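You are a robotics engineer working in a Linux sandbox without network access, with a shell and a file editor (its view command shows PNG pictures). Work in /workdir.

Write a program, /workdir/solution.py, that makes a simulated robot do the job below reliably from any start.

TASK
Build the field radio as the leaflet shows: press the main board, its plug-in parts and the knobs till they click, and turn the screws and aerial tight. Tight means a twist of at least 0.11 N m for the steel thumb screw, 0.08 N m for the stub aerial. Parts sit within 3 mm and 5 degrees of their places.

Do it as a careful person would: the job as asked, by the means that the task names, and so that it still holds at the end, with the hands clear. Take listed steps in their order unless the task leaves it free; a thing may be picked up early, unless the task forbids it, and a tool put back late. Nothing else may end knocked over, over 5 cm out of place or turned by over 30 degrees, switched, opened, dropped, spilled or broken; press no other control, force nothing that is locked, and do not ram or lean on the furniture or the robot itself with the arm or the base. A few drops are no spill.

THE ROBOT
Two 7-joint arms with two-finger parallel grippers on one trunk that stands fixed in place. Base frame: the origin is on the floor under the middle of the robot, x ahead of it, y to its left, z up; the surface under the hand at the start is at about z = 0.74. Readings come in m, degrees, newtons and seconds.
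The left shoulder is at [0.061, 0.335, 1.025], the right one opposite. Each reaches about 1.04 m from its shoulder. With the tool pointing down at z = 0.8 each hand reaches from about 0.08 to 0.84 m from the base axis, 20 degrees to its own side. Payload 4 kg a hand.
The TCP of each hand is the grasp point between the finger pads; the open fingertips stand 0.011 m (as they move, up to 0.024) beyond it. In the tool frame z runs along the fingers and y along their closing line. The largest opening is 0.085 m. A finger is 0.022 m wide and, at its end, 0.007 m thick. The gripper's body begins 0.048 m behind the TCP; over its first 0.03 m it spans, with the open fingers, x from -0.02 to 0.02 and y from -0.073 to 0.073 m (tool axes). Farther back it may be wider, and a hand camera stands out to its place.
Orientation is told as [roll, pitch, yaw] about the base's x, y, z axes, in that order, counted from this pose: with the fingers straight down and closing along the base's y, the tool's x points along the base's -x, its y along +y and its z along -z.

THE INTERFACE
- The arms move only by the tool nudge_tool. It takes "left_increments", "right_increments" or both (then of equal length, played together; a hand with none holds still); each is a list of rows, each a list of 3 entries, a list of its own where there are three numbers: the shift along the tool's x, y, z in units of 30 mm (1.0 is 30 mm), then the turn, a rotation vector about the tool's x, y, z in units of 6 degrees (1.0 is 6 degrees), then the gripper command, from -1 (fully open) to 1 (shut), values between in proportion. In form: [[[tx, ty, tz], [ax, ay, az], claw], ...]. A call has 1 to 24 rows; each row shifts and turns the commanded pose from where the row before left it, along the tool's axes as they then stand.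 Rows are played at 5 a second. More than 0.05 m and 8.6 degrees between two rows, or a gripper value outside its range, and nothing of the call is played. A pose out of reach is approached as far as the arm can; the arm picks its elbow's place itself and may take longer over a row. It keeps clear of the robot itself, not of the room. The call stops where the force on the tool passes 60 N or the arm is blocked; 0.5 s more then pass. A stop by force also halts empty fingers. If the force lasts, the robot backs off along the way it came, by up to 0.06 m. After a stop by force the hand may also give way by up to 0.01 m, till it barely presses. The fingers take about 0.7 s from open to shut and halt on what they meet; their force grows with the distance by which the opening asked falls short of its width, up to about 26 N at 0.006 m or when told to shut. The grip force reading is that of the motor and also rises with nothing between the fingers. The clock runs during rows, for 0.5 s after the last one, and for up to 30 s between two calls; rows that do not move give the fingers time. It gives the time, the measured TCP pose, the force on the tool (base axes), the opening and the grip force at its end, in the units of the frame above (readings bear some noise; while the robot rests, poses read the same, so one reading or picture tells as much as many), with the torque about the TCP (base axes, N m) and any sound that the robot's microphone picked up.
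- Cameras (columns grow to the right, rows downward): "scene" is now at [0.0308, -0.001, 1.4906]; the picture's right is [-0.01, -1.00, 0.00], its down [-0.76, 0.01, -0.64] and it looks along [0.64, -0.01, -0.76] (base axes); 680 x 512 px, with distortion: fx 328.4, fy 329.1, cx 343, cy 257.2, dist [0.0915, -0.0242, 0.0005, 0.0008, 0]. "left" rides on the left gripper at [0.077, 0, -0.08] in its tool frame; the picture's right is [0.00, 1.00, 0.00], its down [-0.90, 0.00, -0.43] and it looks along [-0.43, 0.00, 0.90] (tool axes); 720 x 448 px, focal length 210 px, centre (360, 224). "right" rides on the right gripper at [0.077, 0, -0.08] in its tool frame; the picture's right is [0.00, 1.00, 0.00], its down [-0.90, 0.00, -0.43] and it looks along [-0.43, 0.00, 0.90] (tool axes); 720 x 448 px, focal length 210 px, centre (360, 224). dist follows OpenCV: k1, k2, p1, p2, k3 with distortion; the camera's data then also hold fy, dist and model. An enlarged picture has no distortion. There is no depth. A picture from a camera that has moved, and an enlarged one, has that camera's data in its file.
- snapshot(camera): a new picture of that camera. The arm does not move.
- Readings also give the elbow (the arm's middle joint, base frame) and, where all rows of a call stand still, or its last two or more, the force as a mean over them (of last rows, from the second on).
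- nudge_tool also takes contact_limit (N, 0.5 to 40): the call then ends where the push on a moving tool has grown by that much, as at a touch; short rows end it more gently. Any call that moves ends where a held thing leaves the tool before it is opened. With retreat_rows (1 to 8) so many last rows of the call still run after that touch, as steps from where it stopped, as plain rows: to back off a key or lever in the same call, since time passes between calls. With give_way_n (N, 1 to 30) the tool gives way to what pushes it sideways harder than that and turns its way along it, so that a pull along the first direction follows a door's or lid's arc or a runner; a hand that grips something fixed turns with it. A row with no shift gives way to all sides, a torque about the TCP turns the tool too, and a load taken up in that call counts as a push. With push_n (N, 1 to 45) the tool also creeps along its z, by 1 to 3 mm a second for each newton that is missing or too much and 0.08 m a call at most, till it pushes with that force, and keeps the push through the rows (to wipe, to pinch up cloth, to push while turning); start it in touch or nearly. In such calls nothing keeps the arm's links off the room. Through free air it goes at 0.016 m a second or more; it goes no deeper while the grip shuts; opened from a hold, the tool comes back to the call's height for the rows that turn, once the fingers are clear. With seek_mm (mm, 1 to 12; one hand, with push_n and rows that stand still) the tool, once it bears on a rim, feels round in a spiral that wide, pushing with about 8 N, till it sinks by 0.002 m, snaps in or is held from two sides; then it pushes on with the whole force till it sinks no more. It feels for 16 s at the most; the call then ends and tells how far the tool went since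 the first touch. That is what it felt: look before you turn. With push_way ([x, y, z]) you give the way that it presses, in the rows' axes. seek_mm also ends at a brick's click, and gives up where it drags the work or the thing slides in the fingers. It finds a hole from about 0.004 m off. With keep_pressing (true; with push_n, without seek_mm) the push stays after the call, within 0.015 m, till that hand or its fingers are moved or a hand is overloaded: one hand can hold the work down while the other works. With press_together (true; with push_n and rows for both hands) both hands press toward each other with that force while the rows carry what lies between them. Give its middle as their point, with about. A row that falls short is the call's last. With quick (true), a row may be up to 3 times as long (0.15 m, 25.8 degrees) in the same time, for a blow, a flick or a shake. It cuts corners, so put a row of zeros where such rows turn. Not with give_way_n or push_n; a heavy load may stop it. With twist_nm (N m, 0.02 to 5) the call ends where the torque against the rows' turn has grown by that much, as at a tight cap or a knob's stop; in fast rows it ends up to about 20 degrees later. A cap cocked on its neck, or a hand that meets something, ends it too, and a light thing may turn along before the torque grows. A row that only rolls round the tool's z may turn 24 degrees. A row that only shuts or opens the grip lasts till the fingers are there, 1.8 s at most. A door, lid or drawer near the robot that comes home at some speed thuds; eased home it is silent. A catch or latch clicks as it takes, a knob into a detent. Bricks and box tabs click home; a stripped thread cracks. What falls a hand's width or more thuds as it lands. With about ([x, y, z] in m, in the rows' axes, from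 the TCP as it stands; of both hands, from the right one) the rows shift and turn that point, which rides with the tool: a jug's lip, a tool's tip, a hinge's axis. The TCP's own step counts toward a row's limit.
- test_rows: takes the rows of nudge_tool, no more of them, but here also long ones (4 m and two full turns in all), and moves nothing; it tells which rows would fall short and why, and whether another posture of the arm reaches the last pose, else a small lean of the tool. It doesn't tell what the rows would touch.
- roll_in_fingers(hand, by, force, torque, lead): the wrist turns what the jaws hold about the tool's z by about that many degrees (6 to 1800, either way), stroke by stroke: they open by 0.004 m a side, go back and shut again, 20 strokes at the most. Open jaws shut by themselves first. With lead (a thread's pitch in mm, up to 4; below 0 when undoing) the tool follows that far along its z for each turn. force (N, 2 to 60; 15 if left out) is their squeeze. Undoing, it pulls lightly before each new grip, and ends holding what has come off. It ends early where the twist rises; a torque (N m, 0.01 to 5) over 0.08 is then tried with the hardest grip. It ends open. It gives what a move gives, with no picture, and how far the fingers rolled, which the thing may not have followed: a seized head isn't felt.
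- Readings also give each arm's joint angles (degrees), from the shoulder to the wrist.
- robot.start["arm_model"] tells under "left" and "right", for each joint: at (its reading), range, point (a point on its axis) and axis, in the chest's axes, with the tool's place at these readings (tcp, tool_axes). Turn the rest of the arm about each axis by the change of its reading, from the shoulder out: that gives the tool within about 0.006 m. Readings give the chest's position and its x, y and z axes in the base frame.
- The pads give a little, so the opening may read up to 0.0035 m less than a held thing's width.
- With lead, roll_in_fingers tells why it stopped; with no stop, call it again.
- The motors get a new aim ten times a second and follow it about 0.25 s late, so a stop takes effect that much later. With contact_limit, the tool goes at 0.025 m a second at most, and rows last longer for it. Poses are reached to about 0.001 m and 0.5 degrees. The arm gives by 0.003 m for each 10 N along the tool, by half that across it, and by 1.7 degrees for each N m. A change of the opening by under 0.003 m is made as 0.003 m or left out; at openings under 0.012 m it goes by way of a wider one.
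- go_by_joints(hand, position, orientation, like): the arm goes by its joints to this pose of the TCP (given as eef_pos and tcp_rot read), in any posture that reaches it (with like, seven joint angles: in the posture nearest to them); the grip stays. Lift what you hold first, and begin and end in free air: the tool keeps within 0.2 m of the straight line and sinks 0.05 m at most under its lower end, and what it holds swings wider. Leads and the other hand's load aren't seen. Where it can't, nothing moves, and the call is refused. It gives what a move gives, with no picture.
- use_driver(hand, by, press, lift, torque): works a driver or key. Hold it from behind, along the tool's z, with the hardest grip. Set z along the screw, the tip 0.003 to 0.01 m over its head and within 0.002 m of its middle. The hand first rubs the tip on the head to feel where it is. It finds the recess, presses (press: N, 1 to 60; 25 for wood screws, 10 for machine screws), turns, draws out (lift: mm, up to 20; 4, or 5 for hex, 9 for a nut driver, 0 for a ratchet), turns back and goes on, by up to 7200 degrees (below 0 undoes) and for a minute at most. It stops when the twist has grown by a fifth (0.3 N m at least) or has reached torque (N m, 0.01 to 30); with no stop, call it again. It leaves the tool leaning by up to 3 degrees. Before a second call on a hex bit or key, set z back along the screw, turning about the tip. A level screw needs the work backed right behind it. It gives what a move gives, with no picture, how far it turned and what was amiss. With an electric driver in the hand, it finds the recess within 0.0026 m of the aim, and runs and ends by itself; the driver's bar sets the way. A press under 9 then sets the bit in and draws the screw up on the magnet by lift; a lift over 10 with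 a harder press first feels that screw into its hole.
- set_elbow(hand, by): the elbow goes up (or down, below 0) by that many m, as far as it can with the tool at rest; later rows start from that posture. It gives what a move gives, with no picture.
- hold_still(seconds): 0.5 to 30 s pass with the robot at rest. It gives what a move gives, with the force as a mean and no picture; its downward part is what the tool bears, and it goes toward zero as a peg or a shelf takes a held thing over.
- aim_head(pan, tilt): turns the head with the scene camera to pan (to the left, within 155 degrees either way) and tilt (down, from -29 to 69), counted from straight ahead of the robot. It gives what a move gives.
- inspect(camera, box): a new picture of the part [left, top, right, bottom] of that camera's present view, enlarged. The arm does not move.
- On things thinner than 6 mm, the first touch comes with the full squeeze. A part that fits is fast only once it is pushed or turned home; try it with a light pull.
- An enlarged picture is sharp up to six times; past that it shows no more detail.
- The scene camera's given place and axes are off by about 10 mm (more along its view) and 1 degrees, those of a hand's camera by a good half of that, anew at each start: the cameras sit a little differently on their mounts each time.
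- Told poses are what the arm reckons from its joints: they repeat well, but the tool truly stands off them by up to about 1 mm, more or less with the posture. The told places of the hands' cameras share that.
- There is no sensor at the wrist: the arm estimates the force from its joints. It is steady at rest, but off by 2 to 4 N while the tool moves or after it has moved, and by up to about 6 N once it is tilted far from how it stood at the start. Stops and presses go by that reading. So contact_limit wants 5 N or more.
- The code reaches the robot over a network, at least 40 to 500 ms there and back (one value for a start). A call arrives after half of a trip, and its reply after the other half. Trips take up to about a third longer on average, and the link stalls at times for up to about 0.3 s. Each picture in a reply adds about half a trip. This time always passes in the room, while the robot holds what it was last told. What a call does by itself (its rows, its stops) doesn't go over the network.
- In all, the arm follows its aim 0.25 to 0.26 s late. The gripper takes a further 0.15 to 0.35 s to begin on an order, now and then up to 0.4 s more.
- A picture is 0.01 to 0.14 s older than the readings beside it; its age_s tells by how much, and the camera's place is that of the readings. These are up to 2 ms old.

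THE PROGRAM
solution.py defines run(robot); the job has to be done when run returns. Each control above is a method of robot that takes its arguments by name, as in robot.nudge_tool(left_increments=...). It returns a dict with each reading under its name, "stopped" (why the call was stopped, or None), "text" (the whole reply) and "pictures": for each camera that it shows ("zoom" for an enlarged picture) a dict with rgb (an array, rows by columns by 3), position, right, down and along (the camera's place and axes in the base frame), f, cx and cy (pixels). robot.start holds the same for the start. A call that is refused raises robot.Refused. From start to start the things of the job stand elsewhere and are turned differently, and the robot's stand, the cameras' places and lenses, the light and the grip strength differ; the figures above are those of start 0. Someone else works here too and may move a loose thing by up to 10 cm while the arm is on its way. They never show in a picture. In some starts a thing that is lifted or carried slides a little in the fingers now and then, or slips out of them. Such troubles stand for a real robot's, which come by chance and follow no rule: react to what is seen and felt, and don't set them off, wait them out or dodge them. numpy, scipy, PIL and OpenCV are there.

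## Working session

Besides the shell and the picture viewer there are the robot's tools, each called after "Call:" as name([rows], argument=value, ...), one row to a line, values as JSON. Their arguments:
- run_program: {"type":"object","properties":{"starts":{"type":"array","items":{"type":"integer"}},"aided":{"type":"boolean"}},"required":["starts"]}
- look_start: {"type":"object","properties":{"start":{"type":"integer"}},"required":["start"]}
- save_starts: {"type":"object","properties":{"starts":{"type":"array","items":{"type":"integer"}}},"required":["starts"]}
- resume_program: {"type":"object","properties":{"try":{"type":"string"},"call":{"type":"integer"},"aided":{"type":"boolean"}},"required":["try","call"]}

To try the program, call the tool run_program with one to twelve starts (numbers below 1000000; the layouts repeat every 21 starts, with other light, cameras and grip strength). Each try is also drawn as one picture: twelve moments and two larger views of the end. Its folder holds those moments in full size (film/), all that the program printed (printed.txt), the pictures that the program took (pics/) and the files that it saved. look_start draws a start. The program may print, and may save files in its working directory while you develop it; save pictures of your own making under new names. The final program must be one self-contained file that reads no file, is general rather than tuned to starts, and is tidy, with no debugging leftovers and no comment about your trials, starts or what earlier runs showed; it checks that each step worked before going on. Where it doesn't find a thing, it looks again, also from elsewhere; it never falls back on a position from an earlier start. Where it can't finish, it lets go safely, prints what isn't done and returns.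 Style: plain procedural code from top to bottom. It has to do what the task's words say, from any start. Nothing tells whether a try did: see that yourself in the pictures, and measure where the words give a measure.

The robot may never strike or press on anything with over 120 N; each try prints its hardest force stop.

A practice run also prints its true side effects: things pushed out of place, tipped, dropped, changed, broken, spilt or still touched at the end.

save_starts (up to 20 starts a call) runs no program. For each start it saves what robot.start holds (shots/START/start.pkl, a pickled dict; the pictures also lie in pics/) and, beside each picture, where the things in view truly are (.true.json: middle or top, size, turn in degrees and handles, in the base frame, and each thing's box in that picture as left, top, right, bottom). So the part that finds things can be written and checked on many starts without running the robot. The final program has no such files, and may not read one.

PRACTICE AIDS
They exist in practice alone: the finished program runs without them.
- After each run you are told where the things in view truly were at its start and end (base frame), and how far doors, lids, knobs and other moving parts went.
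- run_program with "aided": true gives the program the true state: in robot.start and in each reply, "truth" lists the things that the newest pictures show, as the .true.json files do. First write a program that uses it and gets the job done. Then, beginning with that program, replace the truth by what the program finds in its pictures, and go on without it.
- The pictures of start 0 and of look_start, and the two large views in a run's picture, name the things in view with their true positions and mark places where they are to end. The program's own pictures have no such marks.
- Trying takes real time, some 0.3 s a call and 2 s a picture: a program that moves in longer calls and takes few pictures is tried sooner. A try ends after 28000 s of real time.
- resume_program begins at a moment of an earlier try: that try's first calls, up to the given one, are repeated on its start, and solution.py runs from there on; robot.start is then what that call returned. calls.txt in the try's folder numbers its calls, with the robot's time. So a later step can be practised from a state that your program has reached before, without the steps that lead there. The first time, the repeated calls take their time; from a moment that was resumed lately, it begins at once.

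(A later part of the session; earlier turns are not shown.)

```bash
cd /workdir; cat src/f_scene.py
```

```text
# ---------------------------------------------------------------- finding the things

HOLDERS = [f'{kind} holder' for kind in ('tuner', 'processor', 'display', 'crystal', 'buzzer')]
COUNTS = {'screw': 4, 'knob': 3}
UPRIGHT = ['case', 'lid', 'board', 'bar'] + HOLDERS

# Things are sought group by group, the most striking first; each shows itself by these materials, over this width.
GROUPS = [{'lid': (['olive'], 150)}, {'board': (['green'], 90)}, {'bar': (['black'], 120)},
          {'battery': (['orange', 'corners'], 45), 'display': (['screen', 'purple'], 35), 'processor': (['blue'], 35), 'tuner': (['red'], 30)},
          dict.fromkeys(HOLDERS, (['black', 'corners'], 22)), dict.fromkeys(['knob', 'buzzer', 'aerial'], (['black', 'corners'], 22)),
          {'shield': (['metal', 'corners'], 40), 'screw': (['metal', 'corners'], 22), 'crystal': (['metal', 'corners'], 22)}]
SIGNS = {'case': (['olive'], 150), **{kind: signs for group in GROUPS for kind, signs in group.items()}}

# What each thing scores in clear view.
CLEAR = {'case': 700, 'lid': 600, 'board': 330, 'bar': 350, 'battery': 200, 'display': 190, 'processor': 190, 'tuner': 130, 'knob': 130,
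         'buzzer': 95, 'aerial': 150, 'shield': 180, 'screw': 125, 'crystal': 75, **dict.fromkeys(HOLDERS, 180)}


def halved(plan):
    return plan[::2, ::2]


def doubled(plan):
    return cv2.resize(plan, PLAN_SIZE[::-1], interpolation=cv2.INTER_NEAREST)


def find_mat(views):
    """Roughly where the mat lies, or None."""
    blue = np.uint8(plan_view(views, 'mat', TABLE + 12) > 0.3)
    blue = cv2.morphologyEx(cv2.morphologyEx(blue, cv2.MORPH_OPEN, np.ones((3, 3))), cv2.MORPH_CLOSE, np.ones((25, 25)))
    outlines = cv2.findContours(blue, cv2.RETR_EXTERNAL, cv2.CHAIN_APPROX_SIMPLE)[0]
    if not outlines:
        return None
    corners = PLAN_CORNER + 2 * cv2.boxPoints(cv2.minAreaRect(max(outlines, key=cv2.contourArea)))[:, ::-1]
    short, long = sorted(np.diff(corners[:3], axis=0), key=np.linalg.norm)
    if np.abs(np.linalg.norm([long, short], axis=1) - MODELS['mat']['size'][:2]).max() > 50:
        return None
    return shift(*corners.mean(0), TABLE + 12) @ spin(np.degrees(np.arctan2(long[1], long[0])) % 180 - 180)


def lay_ground(job, views, mat):
    """The table with the mat on it; wherever else the table isn't seen behind the mat's front edge, something tall is assumed."""
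    ground = np.full(PLAN_SIZE, mat[2, 3] - 12, np.float32)
    cells, heights = imprint(MODELS['mat'], mat)
    ground[cells] = heights
    wood = cv2.morphologyEx(np.uint8(cv2.blur(plan_view(views, 'wood', TABLE), (3, 3)) > 0.02), cv2.MORPH_OPEN, np.ones((4, 4)))
    table = cv2.morphologyEx(wood | halved(padded(ground, 12) > mat[2, 3] - 6), cv2.MORPH_CLOSE, np.ones((3, 31)))
    table |= cv2.erode(cv2.dilate(table, np.ones((33, 33))), np.ones((65, 65)))
    job['bench'] = doubled(table) > 0
    job['bare mat'] = doubled(cv2.medianBlur(np.uint8(plan_view(views, 'mat', mat[2, 3]) > 0.2), 5)) > 0
    ground[~job['bench'] & (np.arange(PLAN_SIZE[0])[:, None] > cells[0].min() + 50)] += 300
    job['ground'], job['mat'] = ground, mat
    update_relief(job)


def spots_for(job, views, kind, count, on_top=False):
    """Places on the bench, or on top of the large things, that look as if this kind of thing might lie there."""
    materials, width = SIGNS[kind]
    level = job['mat'][2, 3] + (20 if kind in ('case', 'lid', 'board') else 8)
    area = job['bench'] & (padded(relief_of(job) - job['ground'], 1) < 1)
    if on_top:
        tops = relief_with(job, bases(job))
        area = padded(tops - job['ground'], 15) > 1
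        level = np.median(tops[area]) + 8
    plan = np.mean([plan_view(views, name, level, 0) for name in materials], 0) * halved(area)
    return [np.r_[PLAN_CORNER + 2 * cell, level] for cell in peaks(plan, width / 2, count, 0.08)]


def fit_at(job, views, kind, spot):
    """The way a thing of this kind would best lie near a spot, with its score."""
    m, seen = MODELS[kind], views_of(views, spot, 4 if kind in ('lid', 'board', 'bar') else 2)
    if len(seen) < min(2, len(views)):
        return None, -np.inf
    poses = attitudes(m, kind in UPRIGHT)
    floors = relief_with(job, bases(job))[cells_of(spot + grid(span(20, 5), span(20, 5), [0]))]
    floors = np.r_[floors[floors < TABLE + 100], [TABLE] * bool(floors.max() >= TABLE + 100)]
    if m['size'][0] > 100:
        poses = shift(*spot[:2], min(floors.max(), job['mat'][2, 3]) + 10 * (kind in ('lid', 'board'))) @ poses
        return home_in(seen, m, best_of(seen, m, poses, grid(span(40, 5), span(40, 5), [0]), 4, 1, 0)[0], 14)
    around = span(max(9, 0.36 * m['size'].max()), 3)
    levels = 6 * np.unique(np.round(np.r_[floors - floors.min(), 6] / 6))
    if kind in UPRIGHT:
        rough = best_of(seen, m, shift(*spot[:2], job['mat'][2, 3]) @ poses, grid(around, around, [0]), 1.5, 8, 2.5)
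        return polish(seen, m, rough, (3, 3, 1, 1, 1, 8))
    rough = best_of(seen, m, shift(*spot[:2], floors.min()) @ poses, grid(around, around, levels), 1.5, 8, 2.5)
    poses = (rough[:, None] @ about(turn(grid(*[span(9, 9)] * 3)), m['middle'])).reshape(-1, 4, 4)
    return polish(seen, m, best_of(seen, m, poses, grid(*[span(3, 1.5)] * 3), 0.8, 5, 1.5), (3, 3, 3, 10, 10, 10))


def perches(job, kind):
    """The poses in which screws stand in the bar."""
    bars = [thing for thing in standing(job) if thing['kind'] == 'bar' and kind == 'screw']
    return [bar['pose'] @ shift(x, 0, 3) for bar in bars for x in BAR_HOLES]


def unlikely(job, kind, T):
    """Whether a thing at this pose would share its room with another one, or was looked for there in vain."""
    m = MODELS[kind]
    points, middle = apply(T, m['faces'][:, 0]), apply(T, m['middle'])
    for thing in standing(job):
        other, local = thing['model'], apply(inverse(thing['pose']), points)
        if np.linalg.norm(middle_of(thing) - middle) < np.linalg.norm(other['size'] + m['size']) / 2:
            large = other['size'].max() > 100
            if np.mean(inside(other, local, 0.3) if large else depth_in(planes_of(ConvexHull(other['corners'])), local) > -0.5) > 0.2:
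                return True
    return any(kind == other and np.linalg.norm(middle - place) < 10 for other, place in job['mistaken'])


def lost(job, kind):
    held = [load[0] for load in job['held'].values() if load]
    return [thing for thing in named(job, kind) if thing['pose'] is None and not any(thing is other for other in held)]


def strayed(job, kind):
    """The lost things that haven't been looked for where they were last seen."""
    return [thing for thing in lost(job, kind) if thing['last seen'] is not None]


def missing(job, kind):
    return COUNTS.get(kind, 1) - len(named(job, kind)) + len(lost(job, kind))


def note(job, kind, T):
    if not lost(job, kind):
        job['things'].append(new_thing(kind, None))
    thing = lost(job, kind)[0]
    put(thing, T)
    return thing


def without(views, things):
    """Copies of the views in which these things and the fingers tell nothing."""
    views = [dict(view) for view in views]
    for view in views:
        mask_fingers(view)
        for thing in things:
            blank(view, thing['model']['solids'], thing['pose'])
    return views


def locate(job, views, passes):
    """Finds in the views those things whose places aren't known.

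    Each pass has the least share of a clear score that it accepts, how many spots more it tries, and whether it looks on top of things.
    """
    fits, plain = {}, without(views, [])
    for least, spare, on_top in passes:
        views = without(views, standing(job, *bases(job) * on_top))
        for group in GROUPS:
            kinds = [kind for kind in group if missing(job, kind) and not (on_top and kind in UPRIGHT)]
            found = []
            for kind in kinds:
                alike = sum(missing(job, other) for other in kinds if SIGNS[other] == SIGNS[kind])
                for spot in spots_for(job, views, kind, alike + alike // 2 + spare, on_top):
                    if (kind, *spot) not in fits:
                        fits[kind, *spot] = fit_at(job, views, kind, spot)
                    found.append((*fits[kind, *spot], kind))
                found += [(*polish(seen, MODELS[kind], [T], (1, 1, 1, 1, 1, 1)), kind)
                          for T in perches(job, kind) if (seen := views_of(plain, T[:3, 3]))]
            for T, score, kind in sorted(found, key=lambda item: -item[1] / CLEAR[item[2]]):
                if score > least * CLEAR[kind] and missing(job, kind) and not unlikely(job, kind, T):
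                    note(job, kind, T)
                    log('located', kind, round(score), apply(T, MODELS[kind]['middle']).round(), round(float(angle_between(T[:3, 2], Z))), on_top) #dev
                    for view in views:
                        blank(view, MODELS[kind]['solids'], T)
            job['dbg'] = job.get('dbg', []) + found #dev
    update_relief(job)


# ---------------------------------------------------------------- calibrating the hand cameras on the case

MOUNT_SPREAD = np.array([4, 4, 7, 0.5, 0.5, 0.5])
ARM_SPREAD = np.array([0.3, 0.3, 0.3, 0.05, 0.05, 0.05])
CASE_POINTS = box(200, 100, 3, 36)
PAD_POINTS = box(22, 85, -20, 8)


def remounted(view, error):
    return {**view, 'pose': view['tool'] @ MOUNT @ error}


def sighting(view, T, points):
    """Where a view shows these points of a fitted model, and how finely."""
    return project(view, apply(T, points)), scale_at(view, T[:3, 3])


def mount_from(views, sightings, case, fingers=None):
    """The camera's mounting error and the case's pose that agree best with the sightings of the case and the pads."""
    def misfit(x):
        error, T, slips = step_of(x[:6]), case @ step_of(x[6:12]), x[12:].reshape(-1, 6)
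        parts = [x[:6] / MOUNT_SPREAD, [(T[2, 3] - TABLE - 12) / 3], T[:2, 2] / 0.002, np.ravel(slips / ARM_SPREAD)]
        for view, slip, (uv, scale) in zip(views, slips, sightings):
            truly = remounted({**view, 'tool': view['tool'] @ step_of(slip)}, error)
            parts.append(np.ravel(project(truly, apply(T, CASE_POINTS)) - uv) / scale / 0.25)
        if fingers:
            view, (uv, scale) = fingers
            parts.append(np.ravel(project(remounted(view, error), apply(view['tool'], PAD_POINTS)) - uv) / scale / 0.2)
        return np.concatenate(parts)

    x = least_squares(misfit, np.zeros(12 + 6 * len(views)), loss='soft_l1').x
    return step_of(x[:6]), case @ step_of(x[6:12])


def fit_pads(view):
    view = {**view, 'mask': np.zeros_like(view['mask'])}
    pads, tool = model(pad_solids(view['opening'])), view['tool']
    ray = unit(tool[:3, 3] - view['pose'][:3, 3])
    poses = (pose(np.outer(span(4.5, 0.75), ray))[:, None] @ tool @ spin(span(1.5, 0.5))).reshape(-1, 4, 4)
    rough = best_of([view], pads, poses, grid(span(4, 0.5), span(4, 0.5), [0]) @ view['pose'][:3, :3].T, 0.4, 5, 0.8)
    return view, sighting(view, best_fit([view], pads, [tool, *rough], (1, 1, 1, 0.5, 0.5, 0.5), (0.6, 0.4, 0.4)), PAD_POINTS)


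def calibrate(views, fingers, case):
    """The mounting error of a hand's camera and the pose of the case, from views of the case and one of the open pads."""
    m, spread = MODELS['case'], (2, 2, 3, 1, 1, 1)
    fits = [settle([view], m, home_in([view], m, case, 28)[0], spread) for view in views]
    sightings = [sighting(view, T, CASE_POINTS) for view, T in zip(views, fits)]
    error, case = mount_from(views, sightings, case)
    for _ in range(2):
        pads = fit_pads(remounted(fingers, error))
        moved = [remounted(view, error) for view in views]
        fits = [best_fit([new], m, [case, new['pose'] @ inverse(old['pose']) @ T], spread) for old, new, T in zip(views, moved, fits)]
        views = moved
        error, case = mount_from(views, [sighting(view, T, CASE_POINTS) for view, T in zip(views, fits)], case, pads)
    log('calibrated', [round(support([remounted(view, error)], m, case, 0.4), 2) for view in views], [round(support([view], m, T, 0.4), 2) for view, T in zip(views, fits)]) #dev
    return error, case


# ---------------------------------------------------------------- the survey

def wide_picture(job, hand, shot=None):
    shot = shot or call(job, 'snapshot', camera=hand)['pictures'][hand]
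    return view_of(job, hand, shot, np.r_[camera_pose(shot)[:2, 3], TABLE])


def aim(job, hand, eye, tilt, yaw=180):
    """Puts the camera at the eye, with the fingers turned by a yaw and pointing ahead by some tilt."""
    axes = turn((0, -tilt, 0)) @ spin(yaw) @ DOWN
    take_turn(job, hand)
    set_claw(job, hand, 85)
    travel(job, hand, pose(eye - apply(axes, MOUNT[:3, 3])) @ axes)


def find_case(job):
    """Maps the bench and finds the case on it, roughly."""
    views = [wide_picture(job, hand, job['now'].get('pictures', {}).get(hand)) for hand in HANDS]
    for side in (100, 300, 0, None):
        mat = find_mat(views)
        if mat is not None:
            lay_ground(job, views, mat)
            fits = [fit_at(job, [view], 'case', spot) for view in views for spot in spots_for(job, [view], 'case', 3)]
            T, score = max(fits, key=lambda fit: fit[1], default=(None, 0))
            keep('find_case', views, fits=fits) #dev
            if score > 0.4 * CLEAR['case']:
                return views, T
        if side is None:
            raise Trouble('the case is not to be seen')
        views = []
        for hand in HANDS:
            aim(job, hand, (520, SIDE[hand] * side, 1150), 35)
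            views.append(wide_picture(job, hand))


def calibrate_on(job, hand, case):
    """Learns how a hand's camera is mounted by viewing the case from three sides; gives the case's pose."""
    middle, points = case[:3, 3], apply(case, box(230, 130, 0, 40))
    eyes = [(middle + apply(spin(way), (away, 0, 215)), away / 100) for way in range(0, 360, 45) for away in (90, 160, 240)]
    before = look(job, hand, eyes, points, 100)
    aim(job, hand, middle + (-90, 50 * SIDE[hand], 260), 20)
    front, fingers = picture(job, hand, points), picture(job, hand, apply(tool_of(job, hand), box(30, 110, -35, 20)))
    views = [view for view in (front, before, look(job, hand, eyes, points, -100)) if view]
    case = max((home_in([front], MODELS['case'], case @ spin(way), 28) for way in (0, 180)), key=lambda fit: fit[1])[0]
    job['lens'][hand]['error'], case = calibrate(views, fingers, case)
    keep('calibrate', views + [fingers], case=case, error=job['lens'][hand]['error']) #dev
    return case


def strips(job, hand, middle=0.0, width=1000.0):
    """Close views, from two sides, of that part of a band across the bench which lies on the hand's side."""
    x, y, z = job['mat'][:3, 3]
    views = []
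    for ahead, tilt, stagger, order in ((-150, 0, 0.5, 1), (65, 15, 0, -1)):
        lanes = y + 185 * (np.arange(-3, 4) + (stagger + 0.3 * job['searches']) % 1)
        lanes = lanes[(np.abs(lanes - y - middle) < width / 2) & ((lanes > 0) == (hand == 'left'))]
        for lane in sorted(lanes, key=lambda lane: order * abs(lane)):
            aim(job, hand, (x + ahead, lane + 40 * SIDE[hand], z + 285), tilt, -90 * SIDE[hand])
            views += [picture(job, hand, (x, lane, z) + box(250, 205, 0, 0, half)) for half in (-105, 115)]
    return views


def survey(job):
    job['things'].clear()
    wide, rough = find_case(job)
    case = note(job, 'case', rough)
    job['ground'] = np.maximum(job['ground'], TABLE + 90)
    update_relief(job)
    views = []
    for hand in HANDS:
        put(case, calibrate_on(job, hand, case['pose']))
        wide = [remounted(view, job['lens'][view['hand']]['error']) for view in wide] + [wide_picture(job, hand)]
        views += strips(job, hand)
    level = case['pose'][2, 3]
    mat = home_in(wide[-2:], MODELS['mat'], pose((*job['mat'][:2, 3], level), job['mat'][:3, :3]), 14)[0]
    lay_ground(job, wide + views, shift(*mat[:2, 3], level) @ spin(rotvec_of(mat)[2]))
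    case['seat'], job['radio'] = pose(), case['model']
    locate(job, views, [(0.6, 4, False), (0.3, 8, False)])
    keep('survey', wide + views, mat=job['mat'], case=case['pose']) #dev


def search(job, kind):
    """Looks for a missing thing round where it was last seen, or else all over the bench."""
    count, band = missing(job, kind), (0, 1150)
    passes = [(0.6, 4, False), (0.45, 8, False), (0.55, 10, True), (0.3, 8, False), (0.35, 16, True)]
    for thing in strayed(job, kind)[:1]:
        band, passes, thing['last seen'] = (thing['last seen'][1] - job['mat'][1, 3], 400), passes[:3], None
    job['searches'] += 1
    views = [view for hand in HANDS for view in strips(job, hand, *band)]
    keep('search', views, kind=kind, state=state_of(job)) #dev
    locate(job, views, passes)
    job['vain searches'] = (job['vain searches'] + 1) * (missing(job, kind) == count)
    if job['vain searches'] > 1:
        job['mistaken'].clear()
    if job['vain searches']:
        raise Trouble(f'the {kind} is not to be seen')
```

View /workdir/runs/015_start23/pics/000_left.png

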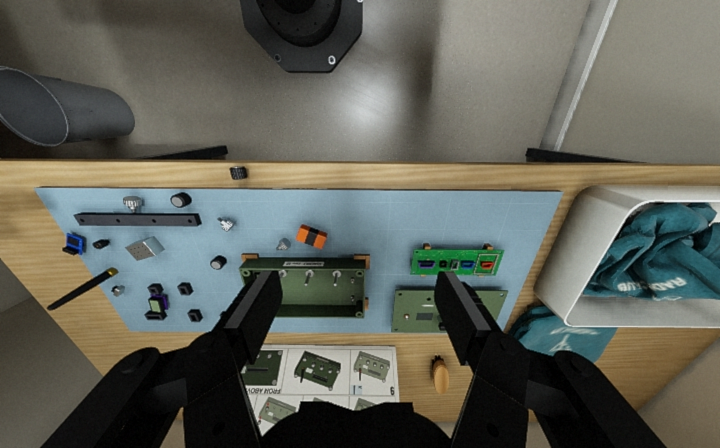

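View /workdir/runs/015_start23/pics/008_left.png

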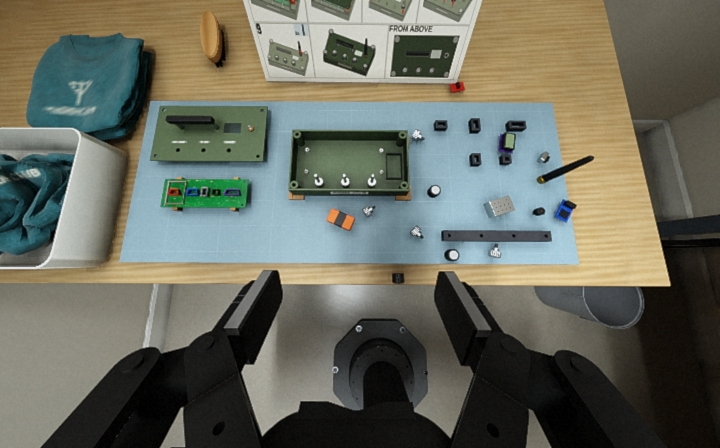

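```bash
cd /workdir; cat src/d_search.py; cat dev.py
```

```text
# ---------------------------------------------------------------- colours

# Log red and log blue over green, counted from the mat's; the least share of that tint that glare leaves;
# its spread; and the range of log brightness against the surroundings.
NEUTRAL = np.array([0.12, -0.06], np.float32)
COLOURS = {'mat': (0, 0, 1, 0.025, -0.9, 0.4), 'wood': (0.28, -0.37, 0.6, 0.045, -0.8, 0.5),
           'black': (0.12, -0.06, 1, 0.08, -3, -0.6), 'hole': (0.05, -0.1, 1, 0.15, -3, -0.5),
           'metal': (0.12, -0.06, 1, 0.05, -0.6, 1.5), 'steel': (0.12, -0.06, 1, 0.06, -1.3, 1.5), 'grey': (0.12, -0.06, 1, 0.06, -1, 0.5),
           'olive': (0.05, -0.33, 0.6, 0.04, -1.2, 0.3), 'screen': (0.03, -0.3, 0.3, 0.04, -0.3, 0.6),
           'green': (-0.42, -0.48, 0.3, 0.07, -0.8, 0.6), 'blue': (-0.35, 0.6, 0.3, 0.11, -1.5, 0.3),
           'purple': (0.52, 0.66, 0.3, 0.1, -1.6, 0.3), 'red': (1.3, -0.2, 0.2, 0.1, -1.4, 0.4),
           'orange': (0.76, -0.8, 0.5, 0.12, -1.2, 0.6), 'brass': (0.43, -0.85, 0.5, 0.1, -0.8, 0.7)}
MATERIALS = list(COLOURS)


def tints(rgb):
    level = np.log(rgb + np.float32(12))
    return level[..., ::2] - level[..., 1:2]


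def mat_tint(rgb):
    """The tint that this camera gives the pale blue mat."""
    found, usual = tints(rgb[::2, ::2][rgb[::2, ::2].min(2) > 50]), np.array([-0.08, -0.01], np.float32)
    for width in (0.09, 0.06, 0.04, 0.03):
        near = np.linalg.norm(found - usual, axis=1) < width
        usual = np.median(found[near], axis=0) if near.any() else usual
    return usual


def surroundings(rgb, scale):
    """The brightness round each pixel."""
    small = cv2.resize(rgb.mean(2).astype(np.uint8), None, fx=0.3 / scale, fy=0.3 / scale, interpolation=cv2.INTER_AREA)
    return cv2.resize(cv2.medianBlur(cv2.copyMakeBorder(small, *[13] * 4, cv2.BORDER_REFLECT), 27)[13:-13, 13:-13], rgb.shape[1::-1])


def colour_maps(rgb, around, cast, materials):
    """For each material, how much each pixel speaks for it rather than for the bare bench."""
    tint, brightness = tints(rgb) - cast - NEUTRAL, np.log((rgb.mean(2) + 12) / (around + 12))

    def likeness(name):
        red, blue, least, spread, darkest, brightest = COLOURS[name]
        pure = np.float32((red, blue)) - NEUTRAL
        share = np.clip(tint @ pure / (pure @ pure + 1e-9), least, 1.4)
        off = np.square(tint - share[..., None] * pure).sum(2) / spread ** 2
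        return np.exp(-0.5 * (off + np.square((brightness - brightness.clip(darkest, brightest)) / 0.2)))

    bench = {name: 3 * likeness(name) for name in ('mat', 'wood')}
    maps = []
    for name in materials:
        other = sum(likely for ground, likely in bench.items() if ground != name)
        mirrored = 0.8 if name in ('metal', 'steel') else 0.2
        maps.append(np.log((likeness(name) + mirrored * other) / (other + 0.2) + 1e-6).clip(-1.5, 1.5))
    return maps


# ---------------------------------------------------------------- searching pictures for models

def sphere(count):
    z = 1 - (2 * np.arange(count) + 1) / count
    a = np.arange(count) * np.pi * (3 - np.sqrt(5))
    return np.c_[np.sqrt(1 - z ** 2) * np.cos(a), np.sqrt(1 - z ** 2) * np.sin(a), z]


SIGHTS = sphere(300)
BINS = 8


def grid(*axes):
    return np.stack(np.meshgrid(*axes, indexing='ij'), -1).reshape(-1, len(axes)).astype(float)


def span(half, step):
    return step * np.arange(-round(half / step), round(half / step) + 1)


def spread_over(weights, count):
    return np.searchsorted(np.cumsum(weights), (np.arange(count) + 0.5) / count * np.sum(weights))


def aspect(m, sight):
    """What a model shows from one side: points, the way a line runs at each, the map that speaks for it, and its weight."""
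    if sight not in m['aspects']:
        eye = m['middle'] + 270 * SIGHTS[sight]
        point, tangent = m['edges'][visible_edges(m, eye), :2].transpose(1, 0, 2)
        across = np.cross(tangent, SIGHTS[sight])
        inside = [hidden_by(m, p + 3 * (p - eye), eye) for p in (point + unit(across), point - unit(across))]
        outward = unit(across) * (1.0 * inside[1] - inside[0])[:, None]
        lengths = m['spacing'] * np.linalg.norm(across, axis=1)
        outline = lengths * (inside[0] != inside[1])
        lengths = outline + (lengths - outline) * min(1, 0.8 * outline.sum() / (np.sum(lengths - outline) + 1))
        areas = visible_faces(m, eye) * (2 * m['spacing']) ** 2
        ribs = areas * m['ribbed']
        count = int(np.clip(1.6 * m['size'].max(), 44, 300))
        i, j, k, n = spread_over(lengths, count), spread_over(ribs, 12), spread_over(outline, count // 2), spread_over(areas, count)
        colour = np.unique(m['materials'], return_inverse=True)[1]
        parts = [(point[i], tangent[i], 0, lengths.sum() / len(i)),
                 (m['faces'][j, 0], Z, BINS, 3 * ribs.sum() / np.sqrt(areas.sum()) / len(j)),
                 (point[k] + 3 * outward[k], 0, 2 * BINS, 0.4 * outline.sum() / len(k)),
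                 (m['dots'], 0, 2 * BINS + 1, 6.0 * ~hidden_by(m, m['dots'], eye) * (SIGHTS[sight, 2] > 0.3)),
                 (m['faces'][n, 0], 0, 2 * BINS + 2 + colour[n], 3 * np.sqrt(areas.sum()) / count)]
        columns = [(p, np.zeros_like(p) + way, np.zeros(len(p), int) + layer, np.zeros(len(p), np.float32) + np.float32(weight))
                   for p, way, layer, weight in parts]
        m['aspects'][sight] = [np.concatenate(column) for column in zip(*columns)]
    return m['aspects'][sight]


def blank(view, solids, T, margin=0.0):
    """Marks the pixels that these solids cover as telling nothing."""
    for s in solids:
        outline = cv2.convexHull(project(view, apply(T, s['hull'].points)).clip(-9999, 9999).round().astype(np.int32))
        cv2.fillConvexPoly(view['mask'], outline, 1)
        cv2.polylines(view['mask'], [outline], True, 1, int(2 * margin) + 1)


def scale_at(view, point):
    """Pixels per mm."""
    return view['f'] / max(apply(inverse(view['pose']), point)[2], 30)


def edge_maps(image, width):
    """For each of some directions, how clear an edge runs within width pixels; then the same for a grain of many lines."""
    gx, gy = (cv2.Sobel(cv2.GaussianBlur(image, (0, 0), 0.6), -1, *d, scale=1 / 8) for d in ((1, 0), (0, 1)))
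    xx, xy, yy = (np.einsum('ijk,ijk->ij', a, b) for a, b in ((gx, gx), (gx, gy), (gy, gy)))
    a = np.arange(BINS, dtype=np.float32)[:, None, None] * np.float32(np.pi / BINS)
    across = np.sqrt((yy * np.cos(a) ** 2 - xy * np.sin(2 * a) + xx * np.sin(a) ** 2).clip(0))
    contrast = np.square((across - np.roll(across, BINS // 2, 0)).clip(0) / (image.mean(2) + 30))
    disc = cv2.getStructuringElement(cv2.MORPH_ELLIPSE, (width, width))
    maps = [cv2.dilate(c / (c + 0.05 ** 2), disc) for c in contrast]
    grain = [cv2.blur(c / (c + 0.02 ** 2), (7, 7)) for c in contrast]
    return [e - 0.2 - 0.5 * cv2.blur(e, (3 * width + 8,) * 2) for e in maps] + [(3 * g - 0.5).clip(max=1) for g in grain]


def dot_map(image, scale, width):
    """How clear a small round spot lies within width pixels."""
    level = np.log(cv2.GaussianBlur(image.mean(2), (0, 0), 0.55 * scale) + 30)
    xx, xy, yy = (cv2.Sobel(level, -1, *d, scale=scale ** 2 / 4) for d in ((2, 0), (1, 1), (0, 2)))
    weaker = np.square((np.abs(xx + yy) / 2 - np.hypot((xx - yy) / 2, xy)).clip(0))
    return cv2.dilate(weaker / (weaker + 0.05 ** 2), np.ones((width, width))) - 0.3


def corner_map(image):
    """Where edges of several directions meet, as they do on things but not in the wood's grain."""
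    level = np.log(cv2.GaussianBlur(image, (0, 0), 0.6) + 30)
    gx, gy = (cv2.Sobel(level, -1, *d, scale=1 / 8) for d in ((1, 0), (0, 1)))
    xx, xy, yy = (cv2.GaussianBlur(np.sum(a * b, 2), (0, 0), 4) for a, b in ((gx, gx), (gx, gy), (gy, gy)))
    weaker = np.sqrt(((xx + yy) / 2 - np.hypot((xx - yy) / 2, xy)).clip(0))
    return (weaker / 0.025 - 0.5).clip(-0.5, 1.5)


def window(view, corner, size, zoom):
    """Part of a picture, made smaller: its colours, the brightness round them, and which pixels tell something."""
    layers = np.dstack([view['rgb'], view['around']])
    (left, top), (w, h) = corner, np.round(size / zoom).astype(int)
    place = np.float32([[1, 0, -left], [0, 1, -top]])
    part = cv2.resize(cv2.warpAffine(layers, place, (w, h), flags=cv2.INTER_NEAREST, borderMode=cv2.BORDER_REPLICATE),
                      tuple(size), interpolation=cv2.INTER_AREA).astype(np.float32)
    mask = cv2.warpAffine(view['mask'], place, (w, h), flags=cv2.INTER_NEAREST, borderValue=1)
    return np.ascontiguousarray(part[..., :3]), part[..., 3], cv2.resize(mask, tuple(size)) == 0


def oddness(m, poses):
    """From 0 where a model lies in a way that is usual for it, to 1 far from any such way."""
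    tilt = angle_between(poses[:, :3, 2], Z)
    return (np.abs(tilt[:, None] - m['usual']).min(1) / 45).clip(max=1)


def scores(views, m, poses, offsets=np.zeros((1, 3)), slack=0.5):
    """How well each of the poses, moved by each of the offsets, accounts for the pictures, within some slack (mm)."""
    total = np.zeros((len(poses), len(offsets)), np.float32)
    middle = apply(poses, m['middle']).mean(0)
    for view in views:
        zoom = min(1.0, max(2.0 if m['ribbed'].any() else 1.0, 1 / slack) / scale_at(view, middle))
        sights, which = np.unique((unit(apply(inverse(poses), view['pose'][:3, 3]) - m['middle']) @ SIGHTS.T).argmax(1), return_inverse=True)
        points, ways, layers, weights = (np.array(a)[which] for a in zip(*(aspect(m, sight) for sight in sights)))
        uv = project(view, apply(poses, points))
        along = project(view, apply(poses, points + ways)) - uv
        layers = layers + np.round(np.arctan2(along[..., 1], along[..., 0]) / np.pi * BINS).astype(int) % BINS
        moves = np.round((project(view, middle + offsets) - project(view, middle)) * zoom).astype(int)
        margin = (np.abs(moves).max() + 8) / zoom
        uv = uv.clip(-margin, np.add(view['mask'].shape[::-1], margin))
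        corner = np.floor(uv.min((0, 1)) - margin)
        w, h = size = np.ceil((uv.max((0, 1)) + margin - corner) * zoom).astype(int)
        rgb, around, telling = window(view, corner, size, zoom)
        scale = zoom * scale_at(view, middle)
        width = 2 * round(slack * scale) + 1
        colours = colour_maps(rgb, around, view['cast'], np.unique(m['materials']))
        halo = -np.max(colours, 0).clip(0)
        maps = (np.array(edge_maps(rgb, width) + [halo, dot_map(rgb, scale, width)] + colours, np.float32) * telling).ravel()
        u, v = np.moveaxis(((uv - corner + 0.5) * zoom).astype(int), -1, 0)
        cells = (layers * h + v) * w + u
        steps, which = np.unique(moves @ (1, w), return_inverse=True)
        total += np.stack([np.einsum('ij,ij->i', maps.take(cells + step), weights) for step in steps], 1)[:, which]
    return total / len(views) * (1 - 0.15 * oddness(m, poses))[:, None]


def apart(m, A, poses):
    """How far a model's corners lie apart at two poses, on average, after allowing for its symmetry."""
    points = m['corners'][::1 + len(m['corners']) // 12]
    twins = apply(A @ spin(np.arange(m['fold']) * 360 / m['fold']), points)
    return np.linalg.norm(apply(poses, points)[..., None, :, :] - twins, axis=-1).mean(-1).min(-1)


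def best_of(views, m, poses, offsets, slack, count, distinct):
    """The best few poses of a search, no two of them alike."""
    table = scores(views, m, poses, offsets, slack)
    i, j = np.unravel_index(np.argsort(-table, axis=None)[:60 * count], table.shape)
    found, kept = pose(offsets[j]) @ poses[i], []
    while len(found) and len(kept) < count:
        kept.append(found[0])
        found = found[apart(m, found[0], found) > distinct]
    return np.array(kept)


def polish(views, m, poses, spread):
    """Fits the model from each of the poses; gives the best fit and its score."""
    fits = np.array([refine(views, m, T, spread, (1.6, 1, 0.6)) for T in poses])
    merit = np.mean([scores([view], m, fits, grid(span(1, 0.5), span(1, 0.5), [0])).max(1) for view in views], 0)
    return fits[merit.argmax()], merit.max()


def laid_down(m, ups, step):
    """The model with each of these directions pointing up, turned in steps, its middle over the origin and its lowest point on z = 0."""
    poses = (spin(np.arange(0, 360, step))[:, None] @ swing(ups, Z) @ pose(-m['middle'])).reshape(-1, 4, 4)
    return pose(-np.outer(apply(poses, m['corners'])[..., 2].min(1), Z)) @ poses


def attitudes(m, upright=False):
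    """Every way the model may lie, evenly spaced."""
    ups = grid(*[range(-2, 3)] * 3)
    ups = unit(ups[(np.abs(ups).max(1) == 2) & (np.degrees(np.arctan2(ups[:, 1], ups[:, 0])) % 360 < 360 / m['fold'])])
    if m['fold'] == ROUND:
        ups = apply(turn(np.outer(np.arange(0, 181, 15), Y)), Z)
    return laid_down(m, Z[None] if upright else ups, 15 if m['size'][0] < 100 else 3)


def views_of(views, point, count=2):
    """The views that show the surroundings of a point best, each from a place of its own."""
    def worth(view):
        return shown(view, project(view, point + grid(span(16, 8), span(16, 8), [0]))).sum() * scale_at(view, point) ** 0.1

    chosen = []
    for view in sorted(views, key=worth, reverse=True):
        if worth(view) > 8 and all(gap(view['pose'], other['pose'])[0] > 5 for other in chosen):
            chosen.append(view)
    return chosen[:count]


def plan_view(views, material, height, lowest=-1.5, cell=2.0):
    """From above: how much each place at this height looks like a material; 0 where it wasn't seen."""
    corner, size = PLAN_CORNER, (PLAN_SIZE[0] // 2, PLAN_SIZE[1] // 2)
    total, seen = np.zeros((2, *size), np.float32)
    ground = np.array([(0, 0), (0, 100), (100, 0), (100, 100)], np.float32)
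    for view in views:
        if 'colours' not in view:
            zoom = min(1.0, 0.8 / view['scale'])
            rgb, around, _ = window(view, (0, 0), np.round(np.multiply(view['mask'].shape[::-1], zoom)).astype(int), zoom)
            view['colours'] = dict(zip(MATERIALS, np.float16(colour_maps(rgb, around, view['cast'], MATERIALS))))
            view['colours']['corners'] = corner_map(rgb)
        likely = cv2.resize(np.float32(view['colours'][material]).clip(lowest), view['mask'].shape[::-1])
        near = view['pose'][:3, 3] + view['pose'][:3, 2] * 100
        spots = ground + np.float32((near[:2] - corner) / cell - 50)
        uv = project(view, np.c_[corner + cell * spots, np.full(4, height)])
        to_plan = cv2.getPerspectiveTransform(np.float32(uv), spots[:, ::-1].copy())
        telling = np.float32(view['mask'] == 0)
        total += cv2.warpPerspective(likely * telling, to_plan, size[::-1])
        seen += cv2.warpPerspective(telling, to_plan, size[::-1])
    return total / np.maximum(seen, 1)


def peaks(plan, width, count, least=0.1):
    """The cells where a plan, evened out over some width, is highest."""
    even = cv2.GaussianBlur(plan.clip(0), (0, 0), width / 3)
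    top = np.argwhere((even == cv2.dilate(even, np.ones((int(width) | 1,) * 2, np.uint8))) & (even > least))
    return top[np.argsort(-even[tuple(top.T)])[:count]]


def home_in(views, m, T, reach):
    """The pose of a large upright thing that stands within reach (mm) of T, and its score."""
    for step in (reach / 7, max(1.0, reach / 20), 1.0):
        ray = unit(T[:3, 3] - views[0]['pose'][:3, 3])
        poses = (pose(np.outer(span(min(8 * step, 20), min(2 * step, 5)), ray))[:, None] @ T @ spin(span(1.8 * step, 0.6 * step))).reshape(-1, 4, 4)
        found = best_of(views, m, poses, grid(span(7 * step, step), span(7 * step, step), [0]), step, 4, 2)
        T = found[0]
    return polish(views, m, found, (3, 3, 5, 2, 2, 2))
import glob,pickle,numpy as np,cv2
np.set_printoptions(precision=2,suppress=True,linewidth=170)
def keep(*a,**k): pass
def log(*a): print(*a)
for _f in sorted(glob.glob('/workdir/src/[a-h]_*.py')): exec(compile(open(_f).read(),_f,'exec'))
from mont import mont
def mkview(p,D=np.eye(4)):
    A=np.stack([p['right'],p['down'],p['along']],1);u,_,vt=np.linalg.svd(A)
    told=pose(np.array(p['position'])*1000,u@vt)
    return dict(told=told,pose=told@D,f=p['f'],centre=np.array([p['cx'],p['cy']])+OFF,rgb=p['rgb'],image=cv2.GaussianBlur(p['rgb'].astype(np.float32),(0,0),0.8),hand=p.get('hand'))
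OFF=-0.5
def overlay(view,items,k=1,crop=None):
    im=cv2.resize(view['rgb'],None,fx=k,fy=k,interpolation=cv2.INTER_CUBIC)
    allp=[]
    for n,(m,T) in enumerate(items):
        i=visible_edges(m,apply(inverse(T),view['pose'][:3,3]))
        uv=(project(view,apply(T,m['edges'][i,0]))+0.5)*k-0.5; allp.append(uv)
        for u,v in uv:
            if abs(u)<1e4 and abs(v)<1e4: cv2.circle(im,(int(round(u*4)),int(round(v*4))),3,[(255,0,255),(0,255,0),(255,255,0),(0,255,255)][n%4],-1,cv2.LINE_AA,2)
    if crop:
        c=(allp[0].min(0)+allp[0].max(0))/2
        im=cv2.getRectSubPix(im,(crop,crop),(float(np.clip(round(c[0]),0,im.shape[1]-1))+0.5*(crop%2==0),float(np.clip(round(c[1]),0,im.shape[0]-1))+0.5*(crop%2==0)))
    return im
def dims(obs,m,reaches=(0.8,0.5),label=None):
    """obs: list of (view,T,others). prints per-solid corrections"""
    for k,s in enumerate(m['solids']):
        for part in ('hull','hollow'):
            if s[part] is None: continue
            pts=s[part].points;lo,hi=pts.min(0),pts.max(0);c=(lo+hi)/2;sz=np.maximum(hi-lo,1e-3)
            own=(m['edge_owner']==k)
            n_out=len(edge_samples(s['hull'],m['spacing']));idx=np.flatnonzero(own)
            idx=idx[:n_out] if part=='hull' else idx[n_out:]
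            x=np.zeros(7)
            def deform(x):
                mm=dict(m);e=m['edges'].copy();q=(e[idx,0]-c)/sz
                e[idx,0]+=np.c_[x[0]+q[:,0]*(x[2]+x[6]*q[:,1]),x[1]+q[:,1]*x[3],x[4]*(0.5-q[:,2])+x[5]*(0.5+q[:,2])]
                mm['edges']=e;return mm
            ms=[match_edges(v,m,T,reaches[0],o) for v,T,o in obs]
            def err(x):
                mm=deform(x);return np.concatenate([edge_errors(v,mm,T,a)[np.isin(a['index'],idx)] for (v,T,o),a in zip(obs,ms) if a])
            w0=np.concatenate([a['weight'][np.isin(a['index'],idx)] for a in ms if a])
            if len(w0)<5: continue
            e=err(x);J=np.stack([(err(d*0.01)-e)/0.01 for d in np.eye(7)],1)
            for wd in (0.8,0.5,0.3,0.2,0.15,0.15):
                w=w0/(1+((e+J@x)/wd)**2)**2
                H=J.T@(J*w[:,None])+np.eye(7)*0.05
                x=-np.linalg.solve(H,J.T@(w*e))
            sd=0.15*np.sqrt(np.diag(np.linalg.inv(H)))
            val=[c[0]+x[0],c[1]+x[1],sz[0]+x[2],sz[1]+x[3],lo[2]+x[4],hi[2]+x[5],x[6]]
            print(f"{k:2d} {s['material']:7s}{part:7s} n={w.sum():5.0f} "+' '.join(f"{n}={v:7.2f}{'?' if d>0.15 else ' '}({dv:+.2f})" for n,v,dv,d in zip(('x','y','w','d','z0','z1','tap'),val,x,sd)))
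def calib(views,objs,reaches=(6,4,3,2,1.4,1,0.7,0.5),D0=None,spreadobj=(10,10,10,3,3,3)):
    """views: list of (view,objindex); objs: list of [m,T]; one camera"""
    D0=np.eye(4) if D0 is None else D0
    def scene(x):
        D=D0@step_of(x[:6]);Ts=[T@step_of(x[6+6*i:12+6*i]) for i,(m,T) in enumerate(objs)]
        return [(dict(v,pose=v['told']@D),objs[i][0],Ts[i],()) for v,i in views]
    x=adjust(scene,np.array([5,5,5,1,1,1]+list(spreadobj)*len(objs),float),reaches)
    return D0@step_of(x[:6]),[T@step_of(x[6+6*i:12+6*i]) for i,(m,T) in enumerate(objs)]
def six(T): return np.r_[T[:3,3],rotvec_of(T)]
def tri(obs,T=np.eye(4)):
    A=np.zeros((3,3));b=np.zeros(3)
    for v,uv in obs:
        d=unit(v['pose'][:3,:3]@np.r_[(np.array(uv)-v['centre'])/v['f'],1]);P=np.eye(3)-np.outer(d,d);A+=P;b+=P@v['pose'][:3,3]
    p=np.linalg.solve(A,b);return apply(inverse(T),p),np.array([np.linalg.norm(project(v,p)-uv) for v,uv in obs]).max()
def onplane(v,uv,z,T=np.eye(4)):
    C=inverse(T)@v['pose'];d=C[:3,:3]@np.r_[(np.array(uv)-v['centre'])/v['f'],1];return C[:3,3]+d*(z-C[2,3])/d[2]
def load(run):
    d=pickle.load(open(f'/workdir/runs/{run}/survey.pkl','rb'))
    for v in d['views']:
        v['rgb']=cv2.imdecode(v.pop('png'),1);v['image']=cv2.GaussianBlur(v['rgb'].astype(np.float32),(0,0),0.8)
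    return d
def prep(d):
    cast={h:mat_tint(np.vstack([v['rgb'] for v in d['views'] if v['hand']==h and v['tag']=='start'])) for h in('left','right')}
    for v in d['views']:
        ray=v['pose'][:3,:3]@np.r_[(np.array(v['rgb'].shape[1::-1])/2-v['centre'])/v['f'],1]
        v['scale']=v['f']/((760-v['pose'][2,3])/ray[2]) if v['tag']!='pads' else v['f']/110
        v['cast']=cast[v['hand']];v['around']=surroundings(v['rgb'],v['scale']);remask(v)
    return d
def remask(v):
    v['mask']=np.zeros(v['rgb'].shape[:2],np.uint8);blank(v,pad_solids(v['opening'])+finger_solids(v['opening']),v['tool'],v['f']/50)
import os
RUNS=['010_start0']+sorted([os.path.basename(os.path.dirname(f)) for f in glob.glob('/workdir/runs/011_*/survey.pkl')],key=lambda r:int(r[9:]))+['010_start2','010_start11']
NAMES={'battery':'battery','lid':'lid','board':'main board','tuner':'tuner','processor':'processor','display':'display','crystal':'crystal','buzzer':'buzzer','shield':'shield','screw':'screw','knob':'knob','aerial':'aerial'}
def loadcal(r):
    d=load(r);cal=pickle.load(open('/workdir/cal.pkl','rb'))[r]
    for v in d['views']: v['pose']=v['told']@cal[v['hand']][0]
    prep(d)
    d['case']={h:cal[h][1] for h in cal}
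    d['things']=[(k,np.array(t['centre'])*1000,t) for t in d['truth'] for k,n in NAMES.items() if n in t['name']]
    return d
def crop(v,m,T,size=60,px=200,draw=True):
    c=project(v,apply(T,m['middle']));k=px/(size*v['f']/np.linalg.norm(apply(T,m['middle'])-v['pose'][:3,3]))
    M=np.array([[k,0,px/2-k*c[0]],[0,k,px/2-k*c[1]]]);im=cv2.warpAffine(v['rgb'],M,(px,px),flags=cv2.INTER_CUBIC)
    if draw:
        i=visible_edges(m,apply(inverse(T),v['pose'][:3,3]))
        for u in (project(v,apply(T,m['edges'][i,0]))-c)*k+px/2: cv2.circle(im,(int(round(u[0]*4)),int(round(u[1]*4))),2,(255,0,255),-1,cv2.LINE_AA,2)
    return im
def loadk(path):
    d=pickle.load(open(path,'rb'));DEV['truth']=d['truth'] if isinstance(d['truth'],list) else list(d['truth'].values())
    for v in d['views']:
        v['rgb']=cv2.imdecode(v.pop('png'),1);v['mask']=cv2.imdecode(v['mask'],0)
        v['image']=cv2.GaussianBlur(v['rgb'].astype(np.float32),(0,0),0.8);v['around']=surroundings(v['rgb'],v['scale'])
        if v.get('load'): v['load']=({'kind':v['load'][0],'model':MODELS[v['load'][0]]},v['load'][1])
    return d
def six_of(D, at):
    return np.r_[apply(D, at) - at, rotvec_of(D)].round(1)
def save(name,ims,cols=2):
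    h=max(i.shape[0] for i in ims);w=max(i.shape[1] for i in ims);rows=-(-len(ims)//cols)
    out=np.zeros((h*rows,w*cols,3),np.uint8)
    for n,i in enumerate(ims): out[n//cols*h:n//cols*h+i.shape[0],n%cols*w:n%cols*w+i.shape[1]]=i
    cv2.imwrite(f'/workdir/v/{name}.png',out[...,::-1])
def label(im,text,y=14):
    im=np.ascontiguousarray(im);cv2.putText(im,text,(3,y),0,0.42,(0,0,0),3);cv2.putText(im,text,(3,y),0,0.42,(255,255,0),1);return im
def shade(v,im):
    im=im.copy();im[v['mask']>0]=im[v['mask']>0]*0.6+np.array([60,0,0]);return im
DEV={'truth':[]}
_h=open('/workdir/devhooks.py').read()
import zlib
for _n in ('versus','state_of','revive'): exec(re.search(r'^def '+_n+r'\(.*?(?=^def )',_h,re.S|re.M).group(0))
def checkpoint(*a): pass
def restore(path): return revive(pickle.load(open(path,'rb')))
def relief_image(job):
    r=relief_of(job);im=cv2.applyColorMap(np.uint8((r-735).clip(0,63)*4),cv2.COLORMAP_TURBO)[...,::-1]
    return im[100:800,100:1650][::-1,::-1]
def reframe(views):
    """old saved views -> new convention; needs all views of a run"""
    for h in HANDS:
        vs=[v for v in views if v['hand']==h and 'told' in v]
        if not vs: continue
        off=np.median([(v['told']@inverse(MOUNT))[:3,3]-v['tool'][:3,3] for v in vs],0)
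        for v in vs:
            v['tool']=pose(-off)@v.pop('told')@inverse(MOUNT);v['pose']=v['tool']@MOUNT
    return views
```

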